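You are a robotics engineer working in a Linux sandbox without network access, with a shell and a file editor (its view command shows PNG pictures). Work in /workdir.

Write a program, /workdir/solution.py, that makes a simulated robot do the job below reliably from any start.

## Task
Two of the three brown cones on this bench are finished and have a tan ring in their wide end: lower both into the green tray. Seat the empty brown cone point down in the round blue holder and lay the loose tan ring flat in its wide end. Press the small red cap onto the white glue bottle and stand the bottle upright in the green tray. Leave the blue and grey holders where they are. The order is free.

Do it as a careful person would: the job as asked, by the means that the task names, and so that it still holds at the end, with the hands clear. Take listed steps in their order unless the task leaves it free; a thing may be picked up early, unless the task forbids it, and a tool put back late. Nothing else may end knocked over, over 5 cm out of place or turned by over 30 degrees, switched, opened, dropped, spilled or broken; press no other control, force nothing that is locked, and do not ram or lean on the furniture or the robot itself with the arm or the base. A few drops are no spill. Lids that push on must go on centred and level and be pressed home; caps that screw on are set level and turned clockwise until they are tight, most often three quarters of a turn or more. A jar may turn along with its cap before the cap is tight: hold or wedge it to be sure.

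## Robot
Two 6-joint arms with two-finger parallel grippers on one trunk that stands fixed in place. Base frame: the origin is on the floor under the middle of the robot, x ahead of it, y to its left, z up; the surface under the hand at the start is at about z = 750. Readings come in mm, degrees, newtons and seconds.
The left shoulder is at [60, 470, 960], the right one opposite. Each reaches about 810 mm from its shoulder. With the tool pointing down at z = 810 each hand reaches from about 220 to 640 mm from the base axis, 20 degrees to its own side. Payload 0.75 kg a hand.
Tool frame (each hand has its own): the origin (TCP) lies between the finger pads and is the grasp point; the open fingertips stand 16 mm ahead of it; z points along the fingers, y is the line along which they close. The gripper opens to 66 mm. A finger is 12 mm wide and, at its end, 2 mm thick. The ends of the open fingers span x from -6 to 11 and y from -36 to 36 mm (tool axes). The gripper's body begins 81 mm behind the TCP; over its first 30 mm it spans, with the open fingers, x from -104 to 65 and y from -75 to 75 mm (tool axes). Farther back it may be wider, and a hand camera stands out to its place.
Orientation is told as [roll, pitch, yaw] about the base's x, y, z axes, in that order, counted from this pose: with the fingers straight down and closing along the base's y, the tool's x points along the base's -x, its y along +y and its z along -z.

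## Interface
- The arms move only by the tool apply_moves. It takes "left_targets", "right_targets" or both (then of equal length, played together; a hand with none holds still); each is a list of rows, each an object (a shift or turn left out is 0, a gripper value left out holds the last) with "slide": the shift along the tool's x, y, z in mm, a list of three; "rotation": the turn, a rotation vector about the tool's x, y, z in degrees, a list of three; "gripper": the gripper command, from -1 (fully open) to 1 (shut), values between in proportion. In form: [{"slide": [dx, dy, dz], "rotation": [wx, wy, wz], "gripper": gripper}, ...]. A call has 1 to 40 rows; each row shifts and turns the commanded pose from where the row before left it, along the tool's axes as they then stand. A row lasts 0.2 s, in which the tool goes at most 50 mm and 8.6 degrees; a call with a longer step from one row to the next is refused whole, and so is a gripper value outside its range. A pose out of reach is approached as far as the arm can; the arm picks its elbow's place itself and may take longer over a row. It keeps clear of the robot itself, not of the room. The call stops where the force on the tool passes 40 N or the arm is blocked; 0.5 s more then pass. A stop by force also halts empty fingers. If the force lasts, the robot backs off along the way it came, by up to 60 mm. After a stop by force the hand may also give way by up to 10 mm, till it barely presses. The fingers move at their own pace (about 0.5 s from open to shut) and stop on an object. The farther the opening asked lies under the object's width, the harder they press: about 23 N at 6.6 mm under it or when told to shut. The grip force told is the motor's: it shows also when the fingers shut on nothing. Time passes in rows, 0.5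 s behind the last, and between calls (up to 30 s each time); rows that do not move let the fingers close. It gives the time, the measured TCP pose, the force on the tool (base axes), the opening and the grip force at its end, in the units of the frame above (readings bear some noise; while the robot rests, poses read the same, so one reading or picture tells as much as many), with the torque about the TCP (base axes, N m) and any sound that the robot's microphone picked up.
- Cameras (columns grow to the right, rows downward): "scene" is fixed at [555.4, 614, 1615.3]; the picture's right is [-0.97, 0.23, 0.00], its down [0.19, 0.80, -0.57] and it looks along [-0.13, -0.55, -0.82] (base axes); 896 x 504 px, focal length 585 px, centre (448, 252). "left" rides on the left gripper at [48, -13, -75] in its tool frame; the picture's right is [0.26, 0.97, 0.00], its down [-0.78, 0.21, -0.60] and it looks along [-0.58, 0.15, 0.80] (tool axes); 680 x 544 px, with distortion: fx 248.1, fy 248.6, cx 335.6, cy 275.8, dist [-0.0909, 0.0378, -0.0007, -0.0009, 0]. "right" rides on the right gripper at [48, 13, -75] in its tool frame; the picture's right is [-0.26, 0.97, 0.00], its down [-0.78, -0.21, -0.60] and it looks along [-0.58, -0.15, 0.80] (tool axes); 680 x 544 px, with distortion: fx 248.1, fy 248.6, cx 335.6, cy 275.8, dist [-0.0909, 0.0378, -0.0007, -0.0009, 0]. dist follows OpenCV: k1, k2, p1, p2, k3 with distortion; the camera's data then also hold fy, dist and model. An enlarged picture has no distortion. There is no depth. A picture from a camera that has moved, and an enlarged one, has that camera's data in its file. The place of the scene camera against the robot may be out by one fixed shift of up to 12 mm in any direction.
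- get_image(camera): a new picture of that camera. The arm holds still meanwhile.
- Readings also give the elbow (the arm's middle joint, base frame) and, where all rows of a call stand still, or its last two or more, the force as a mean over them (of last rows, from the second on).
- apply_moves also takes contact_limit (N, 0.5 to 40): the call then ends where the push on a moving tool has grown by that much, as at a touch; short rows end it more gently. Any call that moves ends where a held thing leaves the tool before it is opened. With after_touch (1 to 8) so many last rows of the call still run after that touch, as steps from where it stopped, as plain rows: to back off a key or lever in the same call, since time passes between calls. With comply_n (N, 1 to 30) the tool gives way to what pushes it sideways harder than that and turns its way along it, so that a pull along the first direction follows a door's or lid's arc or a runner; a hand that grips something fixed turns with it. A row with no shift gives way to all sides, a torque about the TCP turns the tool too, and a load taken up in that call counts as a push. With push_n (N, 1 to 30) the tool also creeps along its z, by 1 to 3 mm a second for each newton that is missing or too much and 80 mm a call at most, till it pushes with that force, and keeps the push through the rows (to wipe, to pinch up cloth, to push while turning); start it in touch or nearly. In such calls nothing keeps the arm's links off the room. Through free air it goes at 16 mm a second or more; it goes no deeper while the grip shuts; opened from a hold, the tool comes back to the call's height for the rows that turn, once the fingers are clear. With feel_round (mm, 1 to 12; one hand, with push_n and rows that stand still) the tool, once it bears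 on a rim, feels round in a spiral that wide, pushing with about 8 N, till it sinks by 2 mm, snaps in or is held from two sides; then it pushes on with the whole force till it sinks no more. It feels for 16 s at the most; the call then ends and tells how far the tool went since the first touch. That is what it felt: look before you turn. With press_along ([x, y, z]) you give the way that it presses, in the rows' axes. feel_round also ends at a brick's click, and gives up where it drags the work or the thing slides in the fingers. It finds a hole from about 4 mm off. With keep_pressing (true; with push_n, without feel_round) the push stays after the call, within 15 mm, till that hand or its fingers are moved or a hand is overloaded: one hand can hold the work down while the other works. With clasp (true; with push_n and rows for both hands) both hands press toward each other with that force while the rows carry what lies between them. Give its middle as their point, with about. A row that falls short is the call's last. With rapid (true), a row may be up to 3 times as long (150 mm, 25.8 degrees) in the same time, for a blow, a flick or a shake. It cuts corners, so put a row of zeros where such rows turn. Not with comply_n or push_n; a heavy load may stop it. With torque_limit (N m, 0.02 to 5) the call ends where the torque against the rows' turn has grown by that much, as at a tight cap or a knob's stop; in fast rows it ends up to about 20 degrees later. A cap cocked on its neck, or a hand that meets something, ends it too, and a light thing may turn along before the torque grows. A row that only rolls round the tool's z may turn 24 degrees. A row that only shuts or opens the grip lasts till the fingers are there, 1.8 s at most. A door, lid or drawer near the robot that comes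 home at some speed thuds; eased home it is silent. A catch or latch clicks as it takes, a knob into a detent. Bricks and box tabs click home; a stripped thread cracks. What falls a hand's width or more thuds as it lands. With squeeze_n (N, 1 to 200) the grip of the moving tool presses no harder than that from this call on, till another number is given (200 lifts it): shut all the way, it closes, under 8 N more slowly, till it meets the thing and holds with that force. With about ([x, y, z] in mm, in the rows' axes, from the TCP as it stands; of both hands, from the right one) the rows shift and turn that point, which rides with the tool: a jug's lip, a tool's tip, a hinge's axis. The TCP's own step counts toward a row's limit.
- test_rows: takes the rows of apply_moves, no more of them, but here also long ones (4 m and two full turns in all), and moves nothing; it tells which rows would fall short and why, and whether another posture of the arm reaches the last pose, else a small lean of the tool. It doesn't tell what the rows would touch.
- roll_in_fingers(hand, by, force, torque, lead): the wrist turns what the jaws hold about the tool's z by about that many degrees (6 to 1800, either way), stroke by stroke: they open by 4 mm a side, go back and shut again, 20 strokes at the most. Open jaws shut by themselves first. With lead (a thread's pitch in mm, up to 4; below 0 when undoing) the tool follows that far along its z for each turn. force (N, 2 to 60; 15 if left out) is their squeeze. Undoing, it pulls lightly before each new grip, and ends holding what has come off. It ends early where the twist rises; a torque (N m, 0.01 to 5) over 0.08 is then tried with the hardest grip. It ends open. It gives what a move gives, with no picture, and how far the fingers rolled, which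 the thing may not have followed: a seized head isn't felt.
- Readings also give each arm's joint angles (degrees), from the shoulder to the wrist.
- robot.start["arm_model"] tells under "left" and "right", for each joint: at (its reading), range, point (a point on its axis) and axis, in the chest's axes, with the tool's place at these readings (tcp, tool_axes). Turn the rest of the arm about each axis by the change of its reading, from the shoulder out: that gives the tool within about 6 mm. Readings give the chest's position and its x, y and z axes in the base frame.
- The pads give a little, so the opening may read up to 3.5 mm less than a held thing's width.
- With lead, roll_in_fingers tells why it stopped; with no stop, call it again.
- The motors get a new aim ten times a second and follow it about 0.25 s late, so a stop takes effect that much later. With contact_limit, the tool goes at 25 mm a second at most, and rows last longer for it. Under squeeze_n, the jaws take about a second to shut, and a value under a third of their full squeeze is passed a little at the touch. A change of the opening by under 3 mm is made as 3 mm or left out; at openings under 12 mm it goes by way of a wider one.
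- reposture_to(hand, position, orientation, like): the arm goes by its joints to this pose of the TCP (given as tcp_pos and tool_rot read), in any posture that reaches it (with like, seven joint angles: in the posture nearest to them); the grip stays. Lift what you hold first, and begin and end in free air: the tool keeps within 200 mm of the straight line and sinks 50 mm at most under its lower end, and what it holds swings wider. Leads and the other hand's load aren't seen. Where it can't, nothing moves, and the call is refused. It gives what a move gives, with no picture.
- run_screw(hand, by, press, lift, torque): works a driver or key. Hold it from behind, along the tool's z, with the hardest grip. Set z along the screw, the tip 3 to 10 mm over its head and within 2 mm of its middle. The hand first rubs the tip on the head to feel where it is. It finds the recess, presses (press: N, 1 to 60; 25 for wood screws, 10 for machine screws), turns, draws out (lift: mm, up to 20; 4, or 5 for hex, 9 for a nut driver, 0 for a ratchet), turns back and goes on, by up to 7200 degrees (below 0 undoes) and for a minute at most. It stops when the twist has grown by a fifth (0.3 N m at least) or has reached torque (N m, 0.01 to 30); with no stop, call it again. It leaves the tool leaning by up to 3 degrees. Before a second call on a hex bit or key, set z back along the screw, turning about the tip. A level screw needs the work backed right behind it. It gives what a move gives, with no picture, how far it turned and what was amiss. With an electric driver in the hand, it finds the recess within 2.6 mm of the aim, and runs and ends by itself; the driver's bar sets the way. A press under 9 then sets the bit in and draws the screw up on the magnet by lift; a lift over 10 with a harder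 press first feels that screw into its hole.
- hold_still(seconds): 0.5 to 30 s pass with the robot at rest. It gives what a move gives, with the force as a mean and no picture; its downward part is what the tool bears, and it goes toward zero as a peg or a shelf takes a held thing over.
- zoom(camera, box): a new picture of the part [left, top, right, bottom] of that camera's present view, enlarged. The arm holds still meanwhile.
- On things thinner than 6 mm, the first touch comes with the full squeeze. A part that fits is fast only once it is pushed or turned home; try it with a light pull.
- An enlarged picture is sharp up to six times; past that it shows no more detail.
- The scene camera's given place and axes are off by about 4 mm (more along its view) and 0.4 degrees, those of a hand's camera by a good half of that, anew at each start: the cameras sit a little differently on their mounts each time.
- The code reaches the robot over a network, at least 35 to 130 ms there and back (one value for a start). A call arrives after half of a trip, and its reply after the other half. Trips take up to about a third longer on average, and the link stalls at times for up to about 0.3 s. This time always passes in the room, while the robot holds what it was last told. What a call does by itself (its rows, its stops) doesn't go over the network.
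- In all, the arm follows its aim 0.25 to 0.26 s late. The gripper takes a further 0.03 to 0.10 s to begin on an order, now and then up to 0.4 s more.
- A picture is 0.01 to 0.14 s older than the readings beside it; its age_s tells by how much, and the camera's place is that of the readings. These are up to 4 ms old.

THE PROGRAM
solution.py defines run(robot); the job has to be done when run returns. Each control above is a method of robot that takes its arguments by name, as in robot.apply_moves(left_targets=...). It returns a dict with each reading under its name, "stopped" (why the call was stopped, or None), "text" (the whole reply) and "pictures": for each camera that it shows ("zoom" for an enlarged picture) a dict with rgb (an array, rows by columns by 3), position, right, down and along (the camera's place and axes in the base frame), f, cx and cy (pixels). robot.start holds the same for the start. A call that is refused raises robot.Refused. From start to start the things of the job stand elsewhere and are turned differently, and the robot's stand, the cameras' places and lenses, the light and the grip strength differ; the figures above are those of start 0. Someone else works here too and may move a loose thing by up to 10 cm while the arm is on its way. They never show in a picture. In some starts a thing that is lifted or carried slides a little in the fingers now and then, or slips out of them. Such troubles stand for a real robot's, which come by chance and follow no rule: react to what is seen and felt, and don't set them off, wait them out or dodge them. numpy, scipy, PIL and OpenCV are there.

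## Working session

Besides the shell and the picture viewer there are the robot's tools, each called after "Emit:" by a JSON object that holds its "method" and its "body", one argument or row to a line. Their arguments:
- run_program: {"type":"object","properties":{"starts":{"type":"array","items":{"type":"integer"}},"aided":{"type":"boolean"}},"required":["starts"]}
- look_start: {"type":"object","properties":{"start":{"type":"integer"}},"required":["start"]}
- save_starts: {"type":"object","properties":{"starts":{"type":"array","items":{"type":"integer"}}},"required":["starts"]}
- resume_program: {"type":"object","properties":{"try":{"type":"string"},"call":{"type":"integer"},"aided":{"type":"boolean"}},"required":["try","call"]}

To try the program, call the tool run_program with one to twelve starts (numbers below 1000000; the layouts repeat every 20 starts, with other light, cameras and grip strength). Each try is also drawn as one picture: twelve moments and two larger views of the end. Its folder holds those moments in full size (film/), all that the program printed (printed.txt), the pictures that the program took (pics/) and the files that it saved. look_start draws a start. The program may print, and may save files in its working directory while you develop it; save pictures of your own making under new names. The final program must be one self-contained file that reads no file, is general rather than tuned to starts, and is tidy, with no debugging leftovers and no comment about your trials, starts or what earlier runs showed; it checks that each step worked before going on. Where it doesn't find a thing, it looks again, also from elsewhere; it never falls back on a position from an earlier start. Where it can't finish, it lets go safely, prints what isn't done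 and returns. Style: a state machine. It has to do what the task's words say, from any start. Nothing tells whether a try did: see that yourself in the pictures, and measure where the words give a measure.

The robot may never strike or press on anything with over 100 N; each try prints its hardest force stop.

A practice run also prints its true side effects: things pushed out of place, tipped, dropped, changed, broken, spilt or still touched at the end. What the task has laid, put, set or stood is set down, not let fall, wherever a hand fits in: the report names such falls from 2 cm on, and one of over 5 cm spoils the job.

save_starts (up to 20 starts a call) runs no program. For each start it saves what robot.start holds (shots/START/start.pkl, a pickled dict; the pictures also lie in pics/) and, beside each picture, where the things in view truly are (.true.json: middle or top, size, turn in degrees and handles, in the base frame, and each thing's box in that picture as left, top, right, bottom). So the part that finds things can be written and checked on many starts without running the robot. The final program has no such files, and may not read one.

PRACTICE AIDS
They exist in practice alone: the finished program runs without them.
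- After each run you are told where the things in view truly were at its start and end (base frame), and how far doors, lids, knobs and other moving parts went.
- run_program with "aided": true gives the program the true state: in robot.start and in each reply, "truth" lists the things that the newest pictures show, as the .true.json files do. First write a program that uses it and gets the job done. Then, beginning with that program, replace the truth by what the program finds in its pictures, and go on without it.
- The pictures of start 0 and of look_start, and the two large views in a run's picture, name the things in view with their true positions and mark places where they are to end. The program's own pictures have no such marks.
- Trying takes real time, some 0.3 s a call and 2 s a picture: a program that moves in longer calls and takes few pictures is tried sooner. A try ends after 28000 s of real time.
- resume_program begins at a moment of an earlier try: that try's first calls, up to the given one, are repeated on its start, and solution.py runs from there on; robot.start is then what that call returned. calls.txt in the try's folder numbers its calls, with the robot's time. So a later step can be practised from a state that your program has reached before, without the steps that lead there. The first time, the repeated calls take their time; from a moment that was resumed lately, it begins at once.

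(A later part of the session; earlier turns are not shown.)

View /workdir/pics/m.png

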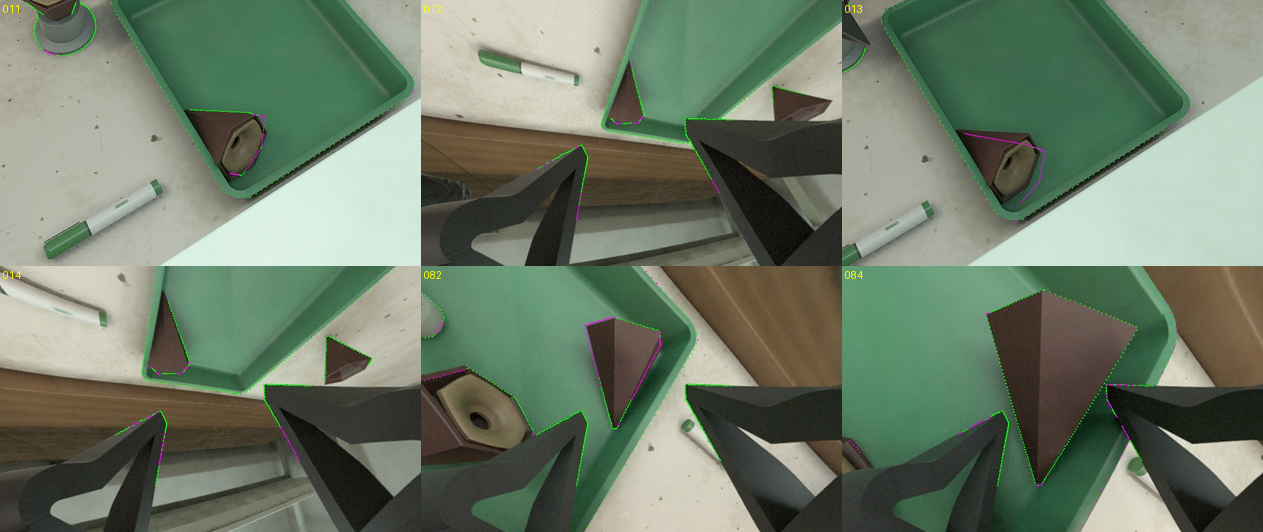

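```bash
cd /workdir && wc -l src/*.py && cat src/a_geometry.py src/b_shapes.py
```

```text
  122 src/a_geometry.py
  239 src/b_shapes.py
  393 src/c_vision.py
  252 src/d_arm.py
  313 src/e_world.py
  292 src/f_plan.py
  382 src/g_job.py
 1993 total
"""Packs two finished cones and a capped glue bottle into a tray, and sets up the next cone with its ring.

Every thing on the bench is modelled as a few convex parts. Each picture is used to fit their outlines
to its edges, which corrects the poses of the things together with the errors of the cameras and of
the soft arms. Grips and places are chosen by what the arms can reach with room to spare. The state
machine (class Job, at the end) moves one thing at a time:

    survey -> choose -> approach -> grip -> carry -> lower -> [thread -> press] -> release -> check

and then chooses again. Any trouble leads to recover, and from there to another look at the bench.
"""

import collections
import contextlib
import functools
import heapq
import itertools
import re

import cv2
import numpy as np
from scipy.spatial import ConvexHull, cKDTree
from scipy.spatial.transform import Rotation

# ---------------------------------------------------------------- geometry
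# Lengths are in mm and angles in degrees. A pose is a 4 x 4 matrix.

BENCH_Z = 750.0
UP = np.array([0.0, 0.0, 1.0])
FINGERS_DOWN = np.diag([-1.0, 1.0, -1.0])


def unit(v):
    return v / np.maximum(np.linalg.norm(v, axis=-1, keepdims=True), 1e-12)


def wrap(angle, period=360.0):
    return (angle + period / 2) % period - period / 2


def rot(axis, angle):
    """The turn about axis 0, 1 or 2; a stack of turns for an array of angles."""
    a, b = (axis + 1) % 3, (axis + 2) % 3
    R = np.zeros(np.shape(angle) + (3, 3))
    R[..., axis, axis] = 1
    R[..., a, a] = R[..., b, b] = np.cos(np.radians(angle))
    R[..., b, a] = np.sin(np.radians(angle))
    R[..., a, b] = -R[..., b, a]
    return R


rot_x, rot_y, rot_z = (functools.partial(rot, axis) for axis in range(3))


def from_rotvec(v):
    return cv2.Rodrigues(np.radians(np.asarray(v, float)))[0]


def to_rotvec(R):
    return Rotation.from_matrix(R).as_rotvec(degrees=True)


def pose(position=(0, 0, 0), R=np.eye(3)):
    T = np.zeros(np.broadcast_shapes(np.shape(position)[:-1], R.shape[:-2]) + (4, 4))
    T[..., :3, :3], T[..., :3, 3], T[..., 3, 3] = R, position, 1
    return T


def inverse(T):
    return pose(-T[:3, :3].T @ T[:3, 3], T[:3, :3].T)


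def apply(T, points):
    return np.asarray(points, float) @ T[:3, :3].T + T[:3, 3]


def shifted(T, shift):
    return pose(T[..., :3, 3] + shift, T[..., :3, :3])


def nudged(T, step, pivot=None):
    """T shifted by step[:3] and turned by the rotation vector step[3:] about the pivot."""
    pivot = T[:3, 3] if pivot is None else pivot
    R = from_rotvec(step[3:])
    return pose(pivot + R @ (T[:3, 3] - pivot) + step[:3], R @ T[:3, :3])


def difference(A, B):
    """The shift and rotation vector that take pose B to pose A."""
    return np.r_[A[:3, 3] - B[:3, 3], to_rotvec(A[:3, :3] @ B[:3, :3].T)]


def lever(pivot, axes=np.eye(3)):
    """Turns a small nudge about the pivot, given in these axes, into one about the base's origin."""
    return np.block([[axes, np.radians(np.cross(pivot, axes.T).T)], [np.zeros((3, 3)), axes]])


def between(A, B, mm, degrees):
    """Poses on the straight way from A (left out) to B, in steps no longer than those given."""
    d = difference(B, A)
    n = max(1, int(np.ceil(max(np.linalg.norm(d[:3]) / mm, np.linalg.norm(d[3:]) / degrees))))
    return [nudged(A, d * k / n) for k in range(1, n + 1)]


def bearing(v):
    return np.degrees(np.arctan2(v[1], v[0]))


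def tilt(T):
    """How far the pose's z axis leans from the vertical."""
    return np.degrees(np.arccos(np.clip(T[2, 2], -1, 1)))


def level(heading):
    return rot_z(heading)[:, 0]


def aim(heading, dip):
    """Tool axes with the jaws level and the fingers pointing along the heading, dip below level."""
    return rot_z(heading) @ rot_y(dip - 90) @ FINGERS_DOWN


# ---------------------------------------------------------------- shapes
# Each thing is a few convex parts, with its origin under its middle and z along its axis.


class Part:
    """A convex body."""

    def __init__(self, *loops):
        self.points = np.vstack(loops).astype(float)
        hull = ConvexHull(self.points)
        self.faces = self.points[hull.simplices]
        self.planes = np.unique(hull.equations.round(5), axis=0)
        self.centre = (self.points.max(0) + self.points.min(0)) / 2
        self.radius = np.linalg.norm(self.points - self.centre, axis=1).max()
        ends, sides = [], []
        for face, others in enumerate(hull.neighbors):
            for corner, other in enumerate(others):
                if other > face and hull.equations[face, :3] @ hull.equations[other, :3] < 1 - 1e-7:
                    ends.append(self.points[np.delete(hull.simplices[face], corner)])
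                    sides.append(hull.equations[[face, other]])
        self.ends, self.sides = np.array(ends), np.array(sides)

    def outline(self, eye):
        """The edges that bound the part as seen from the eye, and their outward directions."""
        facing = self.sides[..., :3] @ eye + self.sides[..., 3] > 0
        ends = self.ends[facing[:, 0] != facing[:, 1]]
        out = unit(np.cross(ends[:, 0] - eye, ends[:, 1] - eye))
        return ends, out * np.sign(((ends[:, 0] - self.centre) * out).sum(1))[:, None]

    def entry(self, eye, rays):
        """Where each ray from the eye enters the part, in ray lengths; infinite if it misses."""
        result = np.full(len(rays), np.inf)
        way = self.centre - eye
        near = way @ way - np.maximum(unit(rays) @ way, 0) ** 2 < self.radius ** 2
        if near.any():
            rate = rays[near] @ self.planes[:, :3].T
            rate[np.abs(rate) < 1e-9] = 1e-9
            t = -(self.planes[:, :3] @ eye + self.planes[:, 3]) / rate
            first, last = np.where(rate < 0, t, 0).max(1), np.where(rate > 0, t, np.inf).min(1)
            result[near] = np.where(first < last, first, np.inf)
        return result

    def depths(self, points):
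        """A lower bound of each point's distance from the part; negative inside it."""
        return (points @ self.planes[:, :3].T + self.planes[:, 3]).max(-1)

    def gap(self, points, enough):
        """The distance to the nearest point, counted no farther than enough."""
        near = points[((points - self.centre) ** 2).sum(1) < (self.radius + enough) ** 2]
        return self.depths(near).min(initial=enough)

    def skin(self, spacing, lids=True):
        """Points all over the surface; without lids, the level faces are left out."""
        found = []
        for face in self.faces:
            if lids or np.ptp(face[:, 2]) > 1e-6:
                n = int(np.linalg.norm(face - np.roll(face, 1, axis=0), axis=1).max() / spacing) + 1
                a, b = np.triu_indices(n + 1)
                found.append(np.c_[a, b - a, n - b] @ face / n)
        found = np.vstack(found)
        return found[np.unique((found / spacing).round(), axis=0, return_index=True)[1]]


def loop(radius, z, n=24):
    a = np.arange(n) * 2 * np.pi / n
    return np.c_[radius * np.cos(a), radius * np.sin(a), np.full(n, float(z))]


def rounded(half_x, half_y, corner, z):
    return np.array([np.array([sx * (half_x - corner), sy * (half_y - corner), z]) + corner * level(start + a)
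                     for sx, sy, start in ((1, 1, 0), (-1, 1, 90), (-1, -1, 180), (1, -1, 270))
                     for a in (0, 22.5, 45, 67.5, 90)])


def bulged(corner, flat, corner_z, flat_z):
    """A hexagon whose sides bow a little."""
    corners = loop(corner, corner_z, 6)
    points = []
    for k, t in itertools.product(range(6), (0, 0.25, 0.5, 0.75)):
        bow = (flat - corner * np.cos(np.pi / 6)) * level(60 * k + 30) + (flat_z - corner_z) * UP
        points.append((1 - t) * corners[k] + t * corners[(k + 1) % 6] + 4 * t * (1 - t) * bow)
    return np.array(points)


def box(xs, ys, zs):
    return np.array(list(itertools.product(xs, ys, zs)), float)


class Shape:
    """Convex parts of one colour; they may have a hole through them or a hollow open at the top.

    If there is a rim, it alone gives the outline; if there are walls, they alone are in the way.
    """

    def __init__(self, colour, parts, hole=(), hollow=None, rim=None, walls=None):
        self.colour, self.parts, self.hole, self.hollow, self.walls = colour, parts, hole, hollow, walls
        self.outlined = [rim] if rim else parts
        self.points = np.vstack([part.points for part in parts])
        self.corners = self.points[::1 + len(self.points) // 30]
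        self.height = self.points[:, 2].max()
        self.centre = (self.points.max(0) + self.points.min(0)) / 2
        self.radius = np.linalg.norm(self.points - self.centre, axis=1).max()

    def cloud(self):
        if self.walls:
            return np.vstack([wall.skin(8, lids=False) for wall in self.walls])
        return np.vstack([part.skin(6) for part in self.parts])

    def hides(self, eye, points, limit):
        """Which lines of sight meet the shape within limit times the way to their point."""
        hidden = np.any([part.entry(eye, points - eye) < limit for part in self.parts], axis=0)
        if self.hollow and hidden.any():
            entry = np.minimum(self.hollow.entry(eye, points - eye), 2)
            from_above = eye[2] + entry * (points[:, 2] - eye[2]) > self.height - 0.1
            hidden &= ~(from_above & (self.hollow.depths(points) < 3))
        return hidden


HOLDER_PARTS = [Part(loop(39.8, 0, 32), loop(39.8, 6, 32)), Part(loop(28.5, 6, 32), loop(27.5, 50, 32))]
RING_RIM = bulged(32.2, 29.4, 15.2, 14.7)
TRAY_FLOOR = np.array([114.0, 139.0, 4.0])

BLUE_HOLDER = Shape("blue", HOLDER_PARTS)
GREY_HOLDER = Shape("grey", HOLDER_PARTS)
HOLDERS = (BLUE_HOLDER, GREY_HOLDER)
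CONE = Shape("brown", [Part(loop(2.3, 0, 6), loop(39.9, 97.4, 6))], hollow=Part(loop(15, 40, 6), loop(37, 97.4, 6)))
RING = Shape("tan", [Part(RING_RIM, RING_RIM - 1.5 * UP, loop(16, 0))], hole=(loop(7.7, 0), loop(7.7, 2.5)))
CAP = Shape("red", [Part(loop(6.15, 0), loop(6.0, 12), loop(4.8, 31.2), loop(3.1, 33.5))])
BOTTLE = Shape("white", [
    Part(rounded(15.3, 9.5, 9, 0), rounded(16.8, 11, 10.5, 3), rounded(16.8, 11, 10.5, 42),
         rounded(15.3, 9.8, 9.5, 52), loop(6.8, 61, 16)),
    Part(loop(7.6, 63, 16), loop(7.6, 72, 16), loop(3.8, 77, 16)),
    Part(loop(3.8, 77, 12), loop(1.2, 108, 12))])
TRAY = Shape("green", [Part(rounded(129.8, 154.8, 20, 49.2), rounded(129.8, 154.8, 20, 44.9)),
                       Part(rounded(113, 142.7, 12, 0), rounded(117, 146.7, 12, 44.9))],
             hollow=Part(rounded(114, 139, 5, 0), rounded(116, 141, 5, 49.2)),
             rim=Part(rounded(129.8, 154.8, 20, 49.2), rounded(129.8, 154.8, 20, 48.7)),
             walls=[Part(rounded(*half, 5, 0), rounded(*half, 5, 50)) for half in (TRAY_FLOOR[:2], (129, 154))])

# The hand, in the tool frame. A finger is given from its pad outward.
BLADE_POINTS = np.vstack([box((-0.7, 9.0), (0, 1.6), (16.3,)),
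                          [[-16.5, 4.1, -30], [21.4, 4.1, -30], [17.6, 24, -30], [-8, 24, -30]]])
KNUCKLE_POINTS = np.vstack([[[-15.5, 3, -26], [21.5, 3, -26], [20, 24, -26], [20, 42, -36]],
                            box((31,), (3, 42), (-42,)), box((-26, 35), (3, 42), (-54, -81))])
BLADES = {side: Shape("black", [Part(BLADE_POINTS * [1, side, 1])]) for side in (1, -1)}
KNUCKLES = {side: Shape("black", [Part(KNUCKLE_POINTS * [1, side, 1])]) for side in (1, -1)}
PALM = Shape("black", [Part(box((-36, 15), (-75, 75), (-66, -125))),
                       Part(box((-106, -36), (-26, 26), (-72, -135)))])
WRIST = Shape("black", [Part(box((15, 68), (-40, 40), (-64, -111))),
                        Part(box((15, 36), (-75, 75), (-76, -125))),
                        Part(box((-35, 35), (-45, 45), (-111, -235)))])
LINK = Shape("black", [Part(box((-45, 45), (-50, 50), (-40, 340)))])
PLATFORM = Part(box((-300, 195), (-600, 600), (780, 838)))


class Body:
    """Something with an uncertain pose: on its own, or riding on a carrier."""

    centre = np.zeros(3)

    def __init__(self, local, carrier=None):
        self.local, self.carrier = local, carrier

    @property
    def T(self):
        return self.local if self.carrier is None else self.carrier.T @ self.local

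    @property
    def position(self):
        return self.T[:3, 3]

    @property
    def middle(self):
        return apply(self.T, self.centre)

    def ride(self, carrier):
        self.local = self.T if carrier is None else inverse(carrier.T) @ self.T
        self.carrier = carrier

    def levers(self):
        """How the pose moves with a correction of this body and of each of its carriers."""
        if self.carrier is None:
            return {self: lever(self.middle)}
        return {self: lever(self.middle, self.carrier.T[:3, :3]), **self.carrier.levers()}

    def correct(self, step):
        self.local = nudged(self.local, step, apply(self.local, self.centre))


class Thing(Body):
    """A shape at a pose.

    seen is the share of its outline in the last view and quality how well that fitted. witnesses
    tells, for each viewpoint, how well the pose was borne out from there.
    """

    def __init__(self, name, shape, local, carrier=None):
        super().__init__(local, carrier)
        self.name, self.shape, self.centre = name, shape, shape.centre
        self.seen, self.quality, self.witnesses = 0.0, 0.0, {}
        self.handled, self.tan_seen = False, []

    @property
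    def trust(self):
        """Over 0 if the pose is likely right; it takes two witnesses to reach 1."""
        return sum(min(weight, 0.9) for weight in self.witnesses.values())

    def at(self, T):
        return Thing(self.name, self.shape, T)


class Belief:
    """One covariance for the errors of all cameras, arms and things."""

    def __init__(self):
        self.covariance = np.zeros((0, 0))
        self.spans = {}

    def restart(self, owner, slack):
        if owner not in self.spans:
            self.spans[owner] = slice(len(self.covariance), len(self.covariance) + len(slack))
            self.covariance = np.pad(self.covariance, (0, len(slack)))
        self.covariance[self.spans[owner], :] = self.covariance[:, self.spans[owner]] = 0
        self.loosen(owner, slack)

    def loosen(self, owner, slack):
        self.covariance[self.spans[owner], self.spans[owner]] += np.diag(np.square(slack) + 1e-6)

    def levers(self, body):
        matrix = np.zeros((6, len(self.covariance)))
        for owner, part in body.levers().items():
            if owner in self.spans:
                matrix[:, self.spans[owner]] = part
        return matrix

    def correct(self, step):
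        for owner, span in self.spans.items():
            owner.correct(step[span])
```

```bash
cd /workdir && cat src/e_world.py
```

```text
# ---------------------------------------------------------------- what is on the bench

BENCH_LOW, BENCH_HIGH = np.array([280.0, -560.0]), np.array([800.0, 560.0])
SCENE_SLACK = np.array([8.0, 8.0, 8.0, 0.4, 0.4, 0.4])
RESTING_SLACK = np.array([8.0, 8.0, 0.3, 0.3, 0.3, 10.0])
JOSTLE_SLACK = np.array([2.0, 2.0, 0.0, 0.0, 0.0, 0.5])
GRIP_SLACK = np.array([1.5, 0.6, 1.5, 2.0, 3.0, 2.0])
CREEP_SLACK = np.array([2.0, 0.2, 2.0, 0.7, 3.0, 0.7])
SLIDE_SLACK = np.array([6.0, 0.5, 6.0, 3.0, 12.0, 3.0])
STRAY = 150.0
SURELY_FALLEN = 0.62
CONE_SEAT = 4.0
RING_SEAT = 83.0
CAP_SEAT = 79.0
PERCHES = {"ring": ("empty cone", RING_SEAT, [2.0, 2.0, 3.0, 6.0, 6.0, 6.0]),
           "cap": ("bottle", CAP_SEAT, [0.5, 0.5, 1.5, 1.0, 1.0, 1.0])}
LYING_COST = 8.0
FINGER_TIP = np.array([4.0, 0.0, 16.3])


def resting(shape, R, turns):
    """The shape lying on the level with these axes, its middle over the origin, at each turn."""
    T = pose(-R @ shape.centre, R)
    return list(pose(R=rot_z(np.array(turns))) @ shifted(T, -apply(T, shape.points)[:, 2].min() * UP))


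def grips(headings, dips, height, depth, cost):
    """Tool poses with the fingertips that deep past a point on the z axis, each with its cost."""
    return [(pose(height * UP - aim(heading, dip) @ (FINGER_TIP - depth * UP), aim(heading, dip)), cost(heading, dip))
            for heading in headings for dip in dips]


def grips_astride(shape, R, waist, opening, depths):
    """Grips round the waist of the shape as it lies with these axes along x, the waist at the origin.

    The hand may be rolled about the shape's axis, with a depth given for each roll, and twisted, by
    which the closing fingers will turn the thing. It is shifted so that the open blades clear
    both thing and ground.
    """
    points = (np.vstack([part.skin(2) for part in shape.parts]) - waist * UP) @ R.T
    tips = box((0, 9), (-opening / 2, opening / 2), (FINGER_TIP[2],))
    headings = [end + twist for end in (0, 180) for twist in range(-48, 49, 12)]
    found = []
    for roll in {side * roll for roll in depths for side in (1, -1)}:
        for T, twist in grips(headings, range(30, 151, 10), 0, depths[abs(roll)], lambda h, _: abs(wrap(h, 180))):
            T = pose(R=from_rotvec(roll * R[:, 2])) @ T
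            x, y, z = apply(inverse(T), points).T
            y = y[np.abs(x - FINGER_TIP[0]) < np.where(z < FINGER_TIP[2], 10 - 0.3 * z, 0)]
            spare = (opening - np.ptp(y)) / 2
            uphill = np.sign(T[2, 1]) * max(spare - 5, 0) if roll else 0
            T = T @ pose([0, (y.max() + y.min()) / 2 + uphill, 0])
            if spare > 2.5 and apply(T, tips)[:, 2].min() > points[:, 2].min() + 1:
                found.append((T, LYING_COST + twist / 8 + abs(roll) / 30 + 2 * max(6 - spare, 0)))
    return found


ALL_ROUND, SIXTH, FLATS = range(0, 360, 15), range(0, 60, 20), range(0, 360, 60)
CONE_DEPTHS = {14: 16, 19: 13, 24: 10, 29: 7, 35: 2}  # for each dip, as deep as the open fingers allow
UPRIGHT, OVER = np.eye(3), rot_x(180)
CONE_LYING, CAP_LYING, BOTTLE_LYING = rot_y(71.5) @ rot_z(-30), rot_y(92.4), rot_y(90) @ rot_z(90)
# How a kind of thing rests, as it should and after a fall, and the fit that counts as finding it.
# Then how it is taken: standing, or lying and at which height along its axis; the opening for that and
# the widths that the fingers may close on; how far off the hand pauses and how high it lifts at first.
Kind = collections.namedtuple("Kind", "shape usual fallen sure standing lying waist opening widths standoff lift",
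                              defaults=[None] * 7)
CONES = Kind(
    CONE, resting(CONE, UPRIGHT, SIXTH), resting(CONE, CONE_LYING, ALL_ROUND) + resting(CONE, OVER, SIXTH), 0.55,
    [(shifted(T, depth * np.sin(np.radians(dip)) * UP), cost) for dip, depth in CONE_DEPTHS.items()
     for T, cost in grips(FLATS, [dip], 55.5, depth, lambda _, dip: (dip - 19) ** 2 / 50)],
    grips_astride(CONE, CONE_LYING, 53, FULLY_OPEN, {0: 10, 18: 5, 30: 1.7}), 53, FULLY_OPEN, (34, 63), 75, 60)
KINDS = {
    "tray": Kind(TRAY, resting(TRAY, UPRIGHT, range(0, 180, 10)), [], 0.4),
    "blue holder": Kind(BLUE_HOLDER, [np.eye(4)], [], 0.5),
    "grey holder": Kind(GREY_HOLDER, [np.eye(4)], [], 0.5),
    "first cone": CONES,
    "second cone": CONES,
    "empty cone": CONES,
    "ring": Kind(
        RING, resting(RING, UPRIGHT, SIXTH), resting(RING, OVER, SIXTH), 0.6,
        grips(FLATS, range(50, 131, 10), 14.7, 8, lambda _, dip: abs(dip - 90) / 10),
        None, None, FULLY_OPEN, (52, 62), 55, 40),
    "cap": Kind(
        CAP, [np.eye(4)], resting(CAP, CAP_LYING, ALL_ROUND), 0.72,
        grips(ALL_ROUND, (50, 60, 70, 80, 90, 105), 23, 8, lambda _, dip: abs(dip - 80) / 15),
        grips_astride(CAP, CAP_LYING, 19, 36, {0: 2.5}), 19, 36, (5, 15), 60, 40),
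    "bottle": Kind(
        BOTTLE, resting(BOTTLE, UPRIGHT, range(0, 180, 45)), resting(BOTTLE, BOTTLE_LYING, ALL_ROUND), 0.55,
        grips(ALL_ROUND, (30, 45, 60, 75, 90, 140), 67.5, 4, lambda _, dip: abs(dip - 60) / 15),
        grips_astride(BOTTLE, BOTTLE_LYING, 70, 42, {0: 5, 15: 4, 30: 3}), 70, 42, (9, 24), 75, 40),
}
# A ring that has lodged on its cone's rim leaves no room for a grip: the shut fingertips go into its hole.
LODGED_RING = KINDS["ring"]._replace(standing=grips(ALL_ROUND, (80, 90, 100), 0, 1, lambda _, dip: abs(dip - 90) / 10),
                                     opening=0)


def kind_of(thing):
    return LODGED_RING if thing.shape is RING and isinstance(thing.carrier, Thing) else KINDS[thing.name]


class World:
    """The things found so far, and the cameras that keep them up to date."""

    def __init__(self, robot):
        self.robot, self.belief, self.things, self.sounds = robot, Belief(), {}, []
        self.arms = {side: Arm(robot, side, self.belief, self.sounds) for side in ("left", "right")}
        self.scene = Body(camera_pose(robot.start["pictures"]["scene"]))
        self.belief.restart(self.scene, SCENE_SLACK)
        self.white = {name: bench_colour(picture["rgb"]) for name, picture in robot.start["pictures"].items()}
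        self.viewpoints = set()
        self.overview = self.view("scene", robot.start["pictures"]["scene"])

    def view(self, name, picture=None):
        picture = picture or self.robot.get_image(camera=name)["pictures"][name]
        own = self.arms.get(name)
        camera = own.camera if own else self.scene
        blinds = [part for arm in self.arms.values()
                  for part in (arm.blades() + arm.behind_blades() if arm is own else arm.whole())]
        eye = camera.position
        viewpoint = next((earlier for earlier in self.viewpoints if np.linalg.norm(earlier - eye) < 80), tuple(eye))
        self.viewpoints.add(viewpoint)
        return View(picture, camera, self.white[name], blinds, viewpoint)

    def zoom(self, point, span):
        """The scene camera's view of about span mm around the point."""
        whole = self.overview
        size = whole.size * np.clip(span / whole.pixel(point) / whole.size[1], 1 / 6, 1)
        corner = np.clip(whole.project(point)[0] - size / 2, 0, whole.size - size)
        frame = np.r_[corner, corner + size].astype(int).tolist()
        return self.view("scene", self.robot.zoom(camera="scene", box=frame)["pictures"]["zoom"])

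    def snapped(self):
        """Whether the cap was heard to snap on and has not popped off since."""
        return self.sounds[-1:] == ["snap"]

    def in_tray(self, thing):
        tray = self.things.get("tray", thing)
        return tray is not thing and (np.abs(apply(inverse(tray.T), thing.middle)[:2]) < TRAY_FLOOR[:2]).all()

    def holder_of(self, thing):
        """The holder that the thing stands in, if any."""
        holders = [t for t in self.things.values() if t.shape in HOLDERS]
        if thing.shape is CONE and tilt(thing.T) < 30:
            return next((t for t in holders if np.linalg.norm((t.position - thing.middle)[:2]) < 20), None)
        return None

    def seated(self, cone):
        """Whether a cone in a holder is down in its six-sided socket, rather than lodged askew."""
        return cone.position[2] - self.holder_of(cone).position[2] < CONE_SEAT + 3.5

    def riders(self, thing):
        return [t for t in self.things.values() if t.carrier is thing]

    def put(self, thing):
        """Enters the thing as resting on the bench, in the tray or in a holder."""
        holder = self.holder_of(thing)
        floor = BENCH_Z + (CONE_SEAT if holder else TRAY_FLOOR[2] * self.in_tray(thing))
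        thing.ride(None)
        thing.local = shifted(thing.T, (floor - apply(thing.T, thing.shape.points)[:, 2].min()) * UP)
        self.things[thing.name] = thing
        play = [0, 0, 5 if thing.handled else 1, 1.5, 1.5, 0] if holder else 0
        self.belief.restart(thing, np.maximum(RESTING_SLACK, play))

    def jostle(self, thing):
        """Allows for a thing having been pushed a little by the work."""
        if thing and thing.carrier is None:
            self.belief.loosen(thing, JOSTLE_SLACK)

    def settle(self, thing):
        """Enters a thing that was let go as having come to rest in the nearest way."""
        T, middle = thing.T, thing.middle
        if tilt(T) < 30:
            rest = pose(R=rot_z(bearing(T[:3, 0])))
        else:
            rest = max(KINDS[thing.name].fallen, key=lambda rest: rest[:3, 2] @ T[:3, 2])
        thing.carrier, thing.local = None, shifted(rest, middle - apply(rest, thing.centre))
        self.put(thing)

    def perch(self, thing, local=None):
        """Enters the ring as lying in its cone, or the cap as sitting on the bottle."""
        host, height, slack = PERCHES[thing.name]
        thing.carrier, thing.local = self.things[host], pose(height * UP) if local is None else local
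        self.things[thing.name] = thing
        self.belief.restart(thing, slack)

    def apart_from(self, thing):
        return [t for t in self.things.values() if thing not in (t, t.carrier)]

    def free_spots(self, thing):
        """Spots on the bench, no nearer its edge than the holders, and a cost for what is on or beside each."""
        edge = min((t.position[0] for t in self.things.values() if t.shape in HOLDERS), default=BENCH_LOW[0] + 120)
        spots = box(edge + np.arange(15, 250, 35), range(-420, 421, 35), (BENCH_Z,))
        others = np.vstack([apply(t.T, t.shape.cloud) for t in self.apart_from(thing)])
        gaps = cKDTree(others[:, :2]).query(spots[:, :2])[0]
        uv = self.overview.project(spots[:, None] + np.vstack([loop(radius, 0) for radius in (15, 35, 55)]))[0]
        covered = (sample(self.overview.likeness("bench"), uv) < 0.3).mean(1)
        return spots[gaps > 45], (0.2 * np.maximum(85 - gaps, 0) + 60 * np.minimum(covered, 0.25))[gaps > 45]

    def follow_slide(self, view, thing):
        """Finds the held thing anew if looser fits, lower in the fingers, show that it has slid."""
        others, riders = self.apart_from(thing), self.riders(thing)
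        down = -thing.carrier.T[2, :3] * [1, 0, 1]
        starts = [(0, CREEP_SLACK)] + [(drop, SLIDE_SLACK) for drop in (0, 10, 20, 30)]
        still, *slid = (try_out(view, Thing(thing.name, thing.shape, shifted(thing.local, drop * down), thing.carrier),
                                slack, others, riders, True) for drop, slack in starts)
        best = max(slid, key=merit)
        if merit(best) > max(merit(still) + 0.12, 0.35):
            thing.local = best.local
        self.belief.loosen(thing, CREEP_SLACK)

    def update(self, view):
        """Corrects everything by the view, leaving out what is not where it was thought to be."""
        for thing in self.things.values():
            thing.seen = thing.quality = 0.0
        things = [t for t in self.things.values() if view.covers(t)]
        arm = view.camera.carrier
        fingers = [b for b in view.blinds if b.name == "finger" and b.carrier is arm and not arm.held]
        for _ in range(3):
            fit = Fit(self.belief, view, things + fingers, self.things.values())
            fit.search()
            fit.search()
            fit.refine()
            if not any(astray(t) for t in things):
                fit.keep()
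                break
            fit.undo()
            things = [t for t in things if not astray(t)]
        for thing in self.things.values():
            if merit(thing) > 0.3:
                thing.witnesses[view.viewpoint] = max(merit(thing), thing.witnesses.get(view.viewpoint, 0))
            elif astray(thing) and thing.seen > 0.5 and (arm or view.viewpoint in thing.witnesses):
                thing.witnesses = {"against": -0.45}

    def candidates(self, view, thing, near):
        """Poses of the thing that fit the view, the likelier kinds first, each with a handicap."""
        kind, others = KINDS[thing.name], self.apart_from(thing)
        low, high = BENCH_LOW, BENCH_HIGH
        if near is not None:
            low, high = np.maximum(low, near[:2] - STRAY), np.minimum(high, near[:2] + STRAY)
        disturbed = thing.handled or thing.name in self.things and thing.trust <= 0
        host, height, slack = PERCHES.get(thing.name, (None, 0, 0))
        if thing.handled and host in self.things and tilt(self.things[host].T) < 10:
            trial = Thing(thing.name, thing.shape, pose(height * UP), self.things[host])
            yield try_out(view, trial, 3 * np.array(slack), others, search=True), -0.1
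        riders = [t for t in self.riders(thing) if t.shape is CAP and self.snapped()]
        for trial in detect(view, thing, riders, others, kind.usual, low, high):
            yield trial, 0.0
        for trial in detect(view, thing, riders, others, kind.fallen, low, high) if disturbed and kind.fallen else ():
            if merit(trial) > SURELY_FALLEN:
                yield trial, 0.05

    def find(self, view, name, near=None):
        """Looks for the thing in the view and adopts a find that clearly beats what was known."""
        if name == "cap" and self.snapped():
            return False
        kind = KINDS[name]
        thing = self.things.get(name) or Thing(name, kind.shape, np.eye(4))
        earlier = max(thing.witnesses.values(), default=0) if near is None else merit(thing) + 0.15
        best, to_beat = None, max(kind.sure, merit(thing) + 0.15, earlier + 0.1)
        for trial, handicap in self.candidates(view, thing, near) if to_beat < 1 else ():
            if merit(trial) - handicap > to_beat and trial.seen > 0.35:
                best, to_beat = trial, merit(trial) - handicap
            if to_beat > 0.93:
                break
        if best is None:
            return False
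        thing.local = pose(best.position, thing.T[:3, :3]) if thing.shape in HOLDERS else best.local
        thing.carrier, thing.tan_seen = best.carrier, []
        thing.witnesses = {view.viewpoint: merit(best)}
        if best.carrier:
            self.perch(thing, best.local)
        else:
            self.put(thing)
        fit = Fit(self.belief, view, [thing], self.things.values())
        fit.refine()
        fit.keep()
        return True

    def look(self, view, wanted=None):
        """Takes the view in. Returns the things that have turned up elsewhere in it."""
        arm = view.camera.carrier
        if arm and arm.held:
            self.follow_slide(view, arm.held)
        self.update(view)
        suspect = [t for t in self.things.values() if t.carrier is None and t.seen > 0.4 and t.shape is not TRAY
                   and (t.trust < 0 or t is wanted and t.quality < KINDS[t.name].sure)]
        return [t for t in suspect if self.find(view, t.name, t.middle)]

    def note_tan(self, view, cone):
        """Notes how much tan the cone shows in its wide end, if the view can tell."""
        points = apply(cone.T, np.vstack([loop(radius, 88) for radius in (17, 21, 25)]))
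        uv, inside = view.project(points)
        inside &= ~view.hidden(points, [t for t in self.things.values() if t.carrier is not cone] + view.blinds)
        if inside.mean() > 0.3 and merit(cone) > 0.3:
            cone.tan_seen.append(sample(view.likeness("tan"), uv[inside]).mean())

    def sort_cones(self, view):
        """Names the untouched cones after what their wide ends show; the one in the blue holder is the first."""
        cones = [t for t in self.things.values() if t.shape is CONE and not t.handled]
        for cone in cones:
            self.note_tan(view, cone)
        for cone in cones:
            del self.things[cone.name]

        def misfit(cone, name):
            in_blue = self.holder_of(cone) is self.things.get("blue holder", cone)
            tan = np.mean(cone.tan_seen or 0.55)
            return abs(tan - (name != "empty cone")) + 0.01 * (in_blue != (name == "first cone"))

        free = [name for name, kind in KINDS.items() if kind is CONES and name not in self.things]
        names = min(itertools.permutations(free, len(cones)), key=lambda names: sum(map(misfit, cones, names)))
        for cone, name in zip(cones, names):
            cone.name, self.things[name] = name, cone
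```

```bash
cd /workdir && cat src/f_plan.py
```

```text
# ---------------------------------------------------------------- planning

ROOMY = 30.0
CONE_CENTROID = 66.0
LAST_RESORT = 100.0
MOST_WAYS = 300
Way = collections.namedtuple("Way", "cost arm pose q")


class Obstacles:
    """What a moving hand has to keep clear of. Fingers and load may come close to the things aimed at."""

    def __init__(self, world, arm, aimed_at=(), carried=None):
        things = [t for t in world.things.values() if carried is None or carried not in (t, t.carrier)]
        things += [part for other in world.arms.values() if other is not arm for part in other.hand()]
        clouds = [(t, apply(t.T, t.shape.cloud)) for t in things]
        self.all = cKDTree(np.vstack([cloud for _, cloud in clouds]))
        self.beside = cKDTree(np.vstack([c for t, c in clouds if t not in aimed_at and t.carrier not in aimed_at]))

    def room(self, solids, T, exact=True):
        """The room that the solids, posed in the tool frame, have at T. Inexact: of their corners only."""
        room = np.full(T.shape[:-2], ROOMY)
        for solid in solids:
            S = T @ solid.local
            points = solid.shape.corners @ np.swapaxes(S[..., :3, :3], -1, -2) + S[..., None, :3, 3]
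            bulky = solid.name in ("palm", "wrist")
            tree = self.all if bulky else self.beside
            if exact:
                near = tree.data[tree.query_ball_point(apply(S, solid.centre), solid.shape.radius + ROOMY)]
                gap = min(part.gap(apply(inverse(S), near), ROOMY) for part in solid.shape.parts)
            else:
                gap = tree.query(points, distance_upper_bound=ROOMY)[0].min(-1)
            room = np.minimum(room, np.minimum(gap, PLATFORM.depths(points).min(-1)) + (0 if bulky else 4))
            if solid.shape.colour == "black":
                room = np.minimum(room, points[..., 2].min(-1) - BENCH_Z + (0 if bulky else 6))
        return room


def load_of(world, thing, grip):
    """The thing and what rides on it, as solids in the tool frame."""
    return [thing.at(inverse(grip))] + [t.at(inverse(grip) @ t.local) for t in world.riders(thing)]


def postures(arm, runs):
    """The best joints for each run of tool poses, and how awkward they are (infinite if unusable)."""
    q = arm.solve(runs)
    usable = ((q > LOWEST_JOINTS) & (q < HIGHEST_JOINTS)).all((-1, -2)) \
        & (np.abs(q[..., 4]) > SINGULAR_PITCH).all(-1) & (np.ptp(q, axis=-2) < 50).all(-1)
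    cost = (0.15 * np.maximum(70 - q[..., 2], 0) + 0.25 * np.maximum(28 - np.abs(q[..., 4]), 0)
            + 0.01 * np.abs(q[..., 3]) + 0.05 * np.maximum(np.abs(q[..., 3]) - 100, 0) + 0.005 * np.abs(q[..., 5]))
    cost = np.where(usable, cost.max(-1), np.inf)
    best = cost.argmin(0), np.arange(len(runs))
    return q[best], cost[best]


def backed(T, distance):
    return shifted(T, -distance * T[..., :3, 2])


def cramp(room):
    return np.interp(room, (0, 6, 12, 25), (LAST_RESORT, 7.4, 2.6, 0), left=np.inf)


def ways(arm, poses, runs, costs, bound, room):
    """The poses whose runs the arm can make, cheapest first. The exact room is only reckoned when needed."""
    q, awkward = postures(arm, runs)
    costs = costs + awkward
    usable = np.flatnonzero(costs < np.inf)
    queue = sorted((cost, False, k) for cost, k in zip(costs[usable] + cramp(bound(runs[usable])), usable))[:MOST_WAYS]
    while queue and queue[0][0] < np.inf:
        cost, checked, k = heapq.heappop(queue)
        if checked:
            yield Way(cost, arm, poses[k], q[k, 0])
        else:
            heapq.heappush(queue, (costs[k] + cramp(room(poses[k], runs[k])), True, k))


def lying(thing):
    return tilt(thing.T) > 30 and KINDS[thing.name].lying is not None


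def closed_on(thing, tool):
    """The tool's pose in the thing's frame once the fingers have closed and turned a lying thing square."""
    axis, across = thing.T[:3, 2], tool[:3, 1]
    turn = np.degrees(np.arctan(axis @ across / (np.cross(axis, UP) @ across))) if lying(thing) else 0
    return inverse(nudged(thing.T, turn * np.eye(6)[5], apply(tool, FINGER_TIP))) @ tool


def grips_on(thing):
    """The tool poses at which the thing may be taken as it rests, and their costs."""
    kind = kind_of(thing)
    frame = pose(apply(thing.T, kind.waist * UP), rot_z(bearing(thing.T[:3, 2]))) if lying(thing) else thing.T
    T, costs = map(np.array, zip(*(kind.lying if lying(thing) else kind.standing)))
    return frame @ T, costs


def picks(world, arm, thing):
    """Ways to take the thing; their poses are the tool's in the thing's frame."""
    kind, holder = kind_of(thing), world.holder_of(thing) or thing.carrier or thing
    T, costs = grips_on(thing)
    runs = np.stack([backed(T, kind.standoff), backed(T, kind.standoff / 2), T, shifted(T, kind.lift * UP)], 1)
    around, lifting = Obstacles(world, arm, [thing, holder]), Obstacles(world, arm, [holder], thing)
    hand = arm.hand(kind.opening)

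    def room(_, run):
        load = load_of(world, thing, closed_on(thing, run[2]))
        return min(*(around.room(hand, T) for T in run[:3]), lifting.room(hand + load, run[3]))

    costs = costs + np.where(T[:, 2, 2] > -0.2, np.inf, 0)
    return ways(arm, inverse(thing.T) @ T, runs, costs, lambda runs: around.room(hand, runs[:, 2], False), room)


def tray_places(world, thing, grip):
    """Poses in the tray's frame at which to let the thing go, with the cost of falling and crowding.

    A cone that is still to come is left the part of the tray that its arm reaches best.
    """
    tray, turns = world.things["tray"], rot_z(np.array(ALL_ROUND))
    if thing.shape is CONE:
        R = (turns[:, None, None] @ rot_y(np.array([80, 71, 62]))[:, None] @ turns).reshape(-1, 3, 3)
        centroid, gap = CONE_CENTROID, 5.0
    else:
        R, centroid, gap = turns, 30.0, 0.0
    R = R[(R @ grip[:3, 2])[:, 2] < -0.45]
    points = R @ (thing.shape.points - centroid * UP).T
    low, high = points.min(2), points.max(2)
    spots = box(range(-80, 81, 20), range(-100, 101, 20), (TRAY_FLOOR[2],))[:, None]
    to_wall = (TRAY_FLOOR - np.maximum(spots + high, -spots - low))[..., :2].min(-1)
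    on_bench = apply(tray.T, spots)
    taken = [t.middle for t in world.things.values() if t is not thing and t.shape in (CONE, BOTTLE)]
    for cone in (world.things.get(name) for name in ("first cone", "second cone")):
        if cone and cone is not thing and thing.shape is CONE and not world.in_tray(cone):
            shoulder = min((arm.shoulder for arm in world.arms.values()), key=lambda s: np.linalg.norm(s - cone.middle))
            handiest = on_bench[np.linalg.norm(on_bench - shoulder, axis=-1).argmin(), 0]
            taken.append(0.25 * tray.position + 0.75 * handiest)
    apart = np.linalg.norm((on_bench - taken)[..., :2], axis=-1).min(1, keepdims=True)
    costs = (0.4 * (low[:, 2].max(initial=-np.inf) - low[:, 2]) + 0.1 * np.maximum(25 - to_wall, 0)
             + 0.12 * np.maximum(110 - apart, 0) + 2 * (1 + (R @ grip[:3, 2])[:, 2]))
    usable = (to_wall > 8) & (apart > 50)
    return pose(spots + (gap - low[:, 2:]) * UP - centroid * R[:, :, 2], R)[usable], costs[usable]


def seats(thing, grip):
    """Poses in its host's frame at which to let the thing go, with the cost of meeting a socket askew."""
    if thing.shape is RING:
        tips = apply(grip, BLADE_POINTS)[:, 2].min()
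        return pose((CONE.height + 3 - tips) * UP, rot_z(np.arange(0, 360, 60))), 0.0
    turns = np.arange(0, 360, 10)
    if thing.shape is CAP:
        return pose(CAP_SEAT * UP, rot_z(turns)), 0.0
    askew = np.abs(wrap(turns, 60))
    return pose((CONE_SEAT + 1 + askew[:, None] / 4) * UP, rot_z(turns)), 0.8 * askew


def hover_height(thing, host):
    return 65.0 if host is None or host.shape in (TRAY, BLUE_HOLDER) else 35.0 if thing.shape is RING else 55.0


def set_downs(world, arm, thing, grip, poses, costs, host=None):
    """Ways to let the held thing go at one of the poses, given in the host's frame or else in the base's."""
    kind = KINDS[thing.name]
    T = (host.T if host else np.eye(4)) @ poses @ grip
    runs = np.stack([shifted(T, hover_height(thing, host) * UP), T, backed(T, kind.standoff)], 1)
    around = Obstacles(world, arm, [host] if host and host.shape is not TRAY else [], thing)
    hand = arm.hand(kind.opening)
    loaded = hand + load_of(world, thing, grip)

    def room(_, run):
        return min(around.room(loaded, run[0]), around.room(loaded, run[1]), around.room(hand, run[2]))

    return ways(arm, poses, runs, costs, lambda runs: around.room(loaded, runs[:, 1], False), room)


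def plan_place(world, arm, thing, host, grip):
    """The best way to bring the thing, held with this grip, to its host, or None."""
    poses, costs = tray_places(world, thing, grip) if host.shape is TRAY else seats(thing, grip)
    return next(set_downs(world, arm, thing, grip, poses, costs, host), None)


def plan_relay(world, arm, host, lay, tool):
    """The best way to lay the held thing down for a better grip by either arm, or None.

    It was lying at the pose lay and was taken from there with the tool at this pose.
    """
    thing, lain = arm.held, arm.held.at(lay)
    spots, clutter = world.free_spots(thing)
    turns = pose(R=rot_z(np.array(ALL_ROUND))) @ pose(-lain.middle * [1, 1, 0])
    moves = shifted(turns, spots[:, None]).reshape(-1, 4, 4)
    moves = shifted(moves, -apply(lay, thing.shape.points)[:, 2].min() * UP)
    ease = np.full(len(moves), 1e-4)
    square = [T for T, cost in zip(*grips_on(lain)) if cost == LYING_COST]
    for taker, T in itertools.product(world.arms.values(), square):
        if plan_place(world, taker, thing, host, inverse(lay) @ T):
            ease += np.exp(-postures(taker, (moves @ T)[:, None])[1] / 4)
    poses = moves @ tool @ thing.local
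    poses = shifted(poses, (BENCH_Z + 2 - apply(poses[0], thing.shape.points)[:, 2].min()) * UP)
    costs = np.repeat(clutter + np.linalg.norm(spots - host.position, axis=1) / 50, len(turns)) - 4 * np.log(ease)
    return next(set_downs(world, arm, thing, inverse(thing.local), poses, costs), None)


def plan_transfer(world, thing, host):
    """The way of taking the thing that serves best for the whole transfer, or None.

    If no grip on a lying thing serves, the easiest one is given, to turn the thing with.
    """
    best, lowest, places = None, np.inf, {}
    for pick in heapq.merge(*(picks(world, arm, thing) for arm in world.arms.values()), key=lambda way: way.cost):
        if kind_of(thing) is LODGED_RING:
            return pick
        if pick.cost >= lowest:
            break
        grip = closed_on(thing, thing.T @ pick.pose)
        slant = pick.arm, round(bearing(grip[2, ::2]) / 5)
        if slant not in places:
            places[slant] = plan_place(world, pick.arm, thing, host, grip)
        cost = pick.cost + (places[slant].cost if places[slant] else LAST_RESORT if lying(thing) else np.inf)
        if cost < lowest:
            best, lowest = pick, cost
    return best and best._replace(cost=lowest)


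def raised(arm, q, height):
    """The joints with the shoulder drawn back until the tool is at least that high."""
    for lift in range(0, 60, 2):
        lifted = q - lift * np.eye(6)[1]
        if arm.true(lifted)[2, 3] >= height:
            break
    return lifted


def stretches(arm, start, end):
    """The joint path, cut in two where the wrist would straighten, which rows cannot pass."""
    if start[4] * end[4] > 0:
        return [arm.swing(start, end, 40)]
    straight = start + (end - start) * start[4] / (start[4] - end[4])
    bend = 0.8 * SINGULAR_PITCH * np.sign(end[4]) * np.eye(6)[4]
    return [arm.swing(start, straight - bend, 40), np.vstack([straight + bend, arm.swing(straight + bend, end, 40)])]


def travel(world, arm, goal):
    """Takes the arm to these joints: up, across above everything, and down."""
    solids = arm.hand() + (load_of(world, arm.held, inverse(arm.held.local)) if arm.held else [])
    obstacles = Obstacles(world, arm, carried=arm.held)
    for height in range(900, 1200, 30):
        start, end = raised(arm, arm.q, height), raised(arm, goal, height)
        across = stretches(arm, start, end)
        if all(obstacles.room(solids, arm.true(q)) >= ROOMY for q in np.vstack(across)):
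            break
    else:
        raise Trouble("no clear way")
    up = arm.swing(arm.q, start, 30) if start[1] < arm.q[1] else np.zeros((0, 6))
    if not arm.in_step:
        if len(up):
            arm.follow(up)
        arm.reposture(start)
    else:
        across[0] = np.vstack([up, across[0]])
    across[-1] = np.vstack([across[-1], arm.swing(end, goal, 25)])
    arm.follow(across[0])
    for stretch in across[1:]:
        arm.reposture(stretch[0])
        arm.follow(stretch[1:])


def park(world, arm):
    """Folds the arm back over the robot's own platform, out of the way and out of the picture."""
    T = pose(arm.shoulder + 265 * level(-60 * arm.outward) + 90 * UP, aim(-60 * arm.outward, 85))
    goal = solutions(arm.shoulder, T)[0]
    if np.abs(goal - arm.q).max() > 5:
        travel(world, arm, goal)


def go(world, arm, goal):
    """Takes the arm to these joints once the other one is out of the way."""
    for other in world.arms.values():
        if other is not arm:
            park(world, other)
    travel(world, arm, goal)


def lookout(point, arms):
    """An arm and its joints from which its camera overlooks the point."""
    options = []
    for arm in arms:
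        axes = [aim(bearing(point - arm.shoulder), dip) for dip in (68, 60, 75, 50)]
        q, cost = postures(arm, np.array([[backed(pose(point + 40 * UP, R), 190 / -R[2, 2])] for R in axes]))
        cost = cost + np.arange(len(axes)) + np.linalg.norm(point - arm.shoulder) / 100
        options.append((cost.min(), arm, q[cost.argmin(), 0]))
    cost, arm, q = min(options, key=lambda option: option[0])
    if np.isinf(cost):
        raise OutOfReach("no view of that place")
    return arm, q
```

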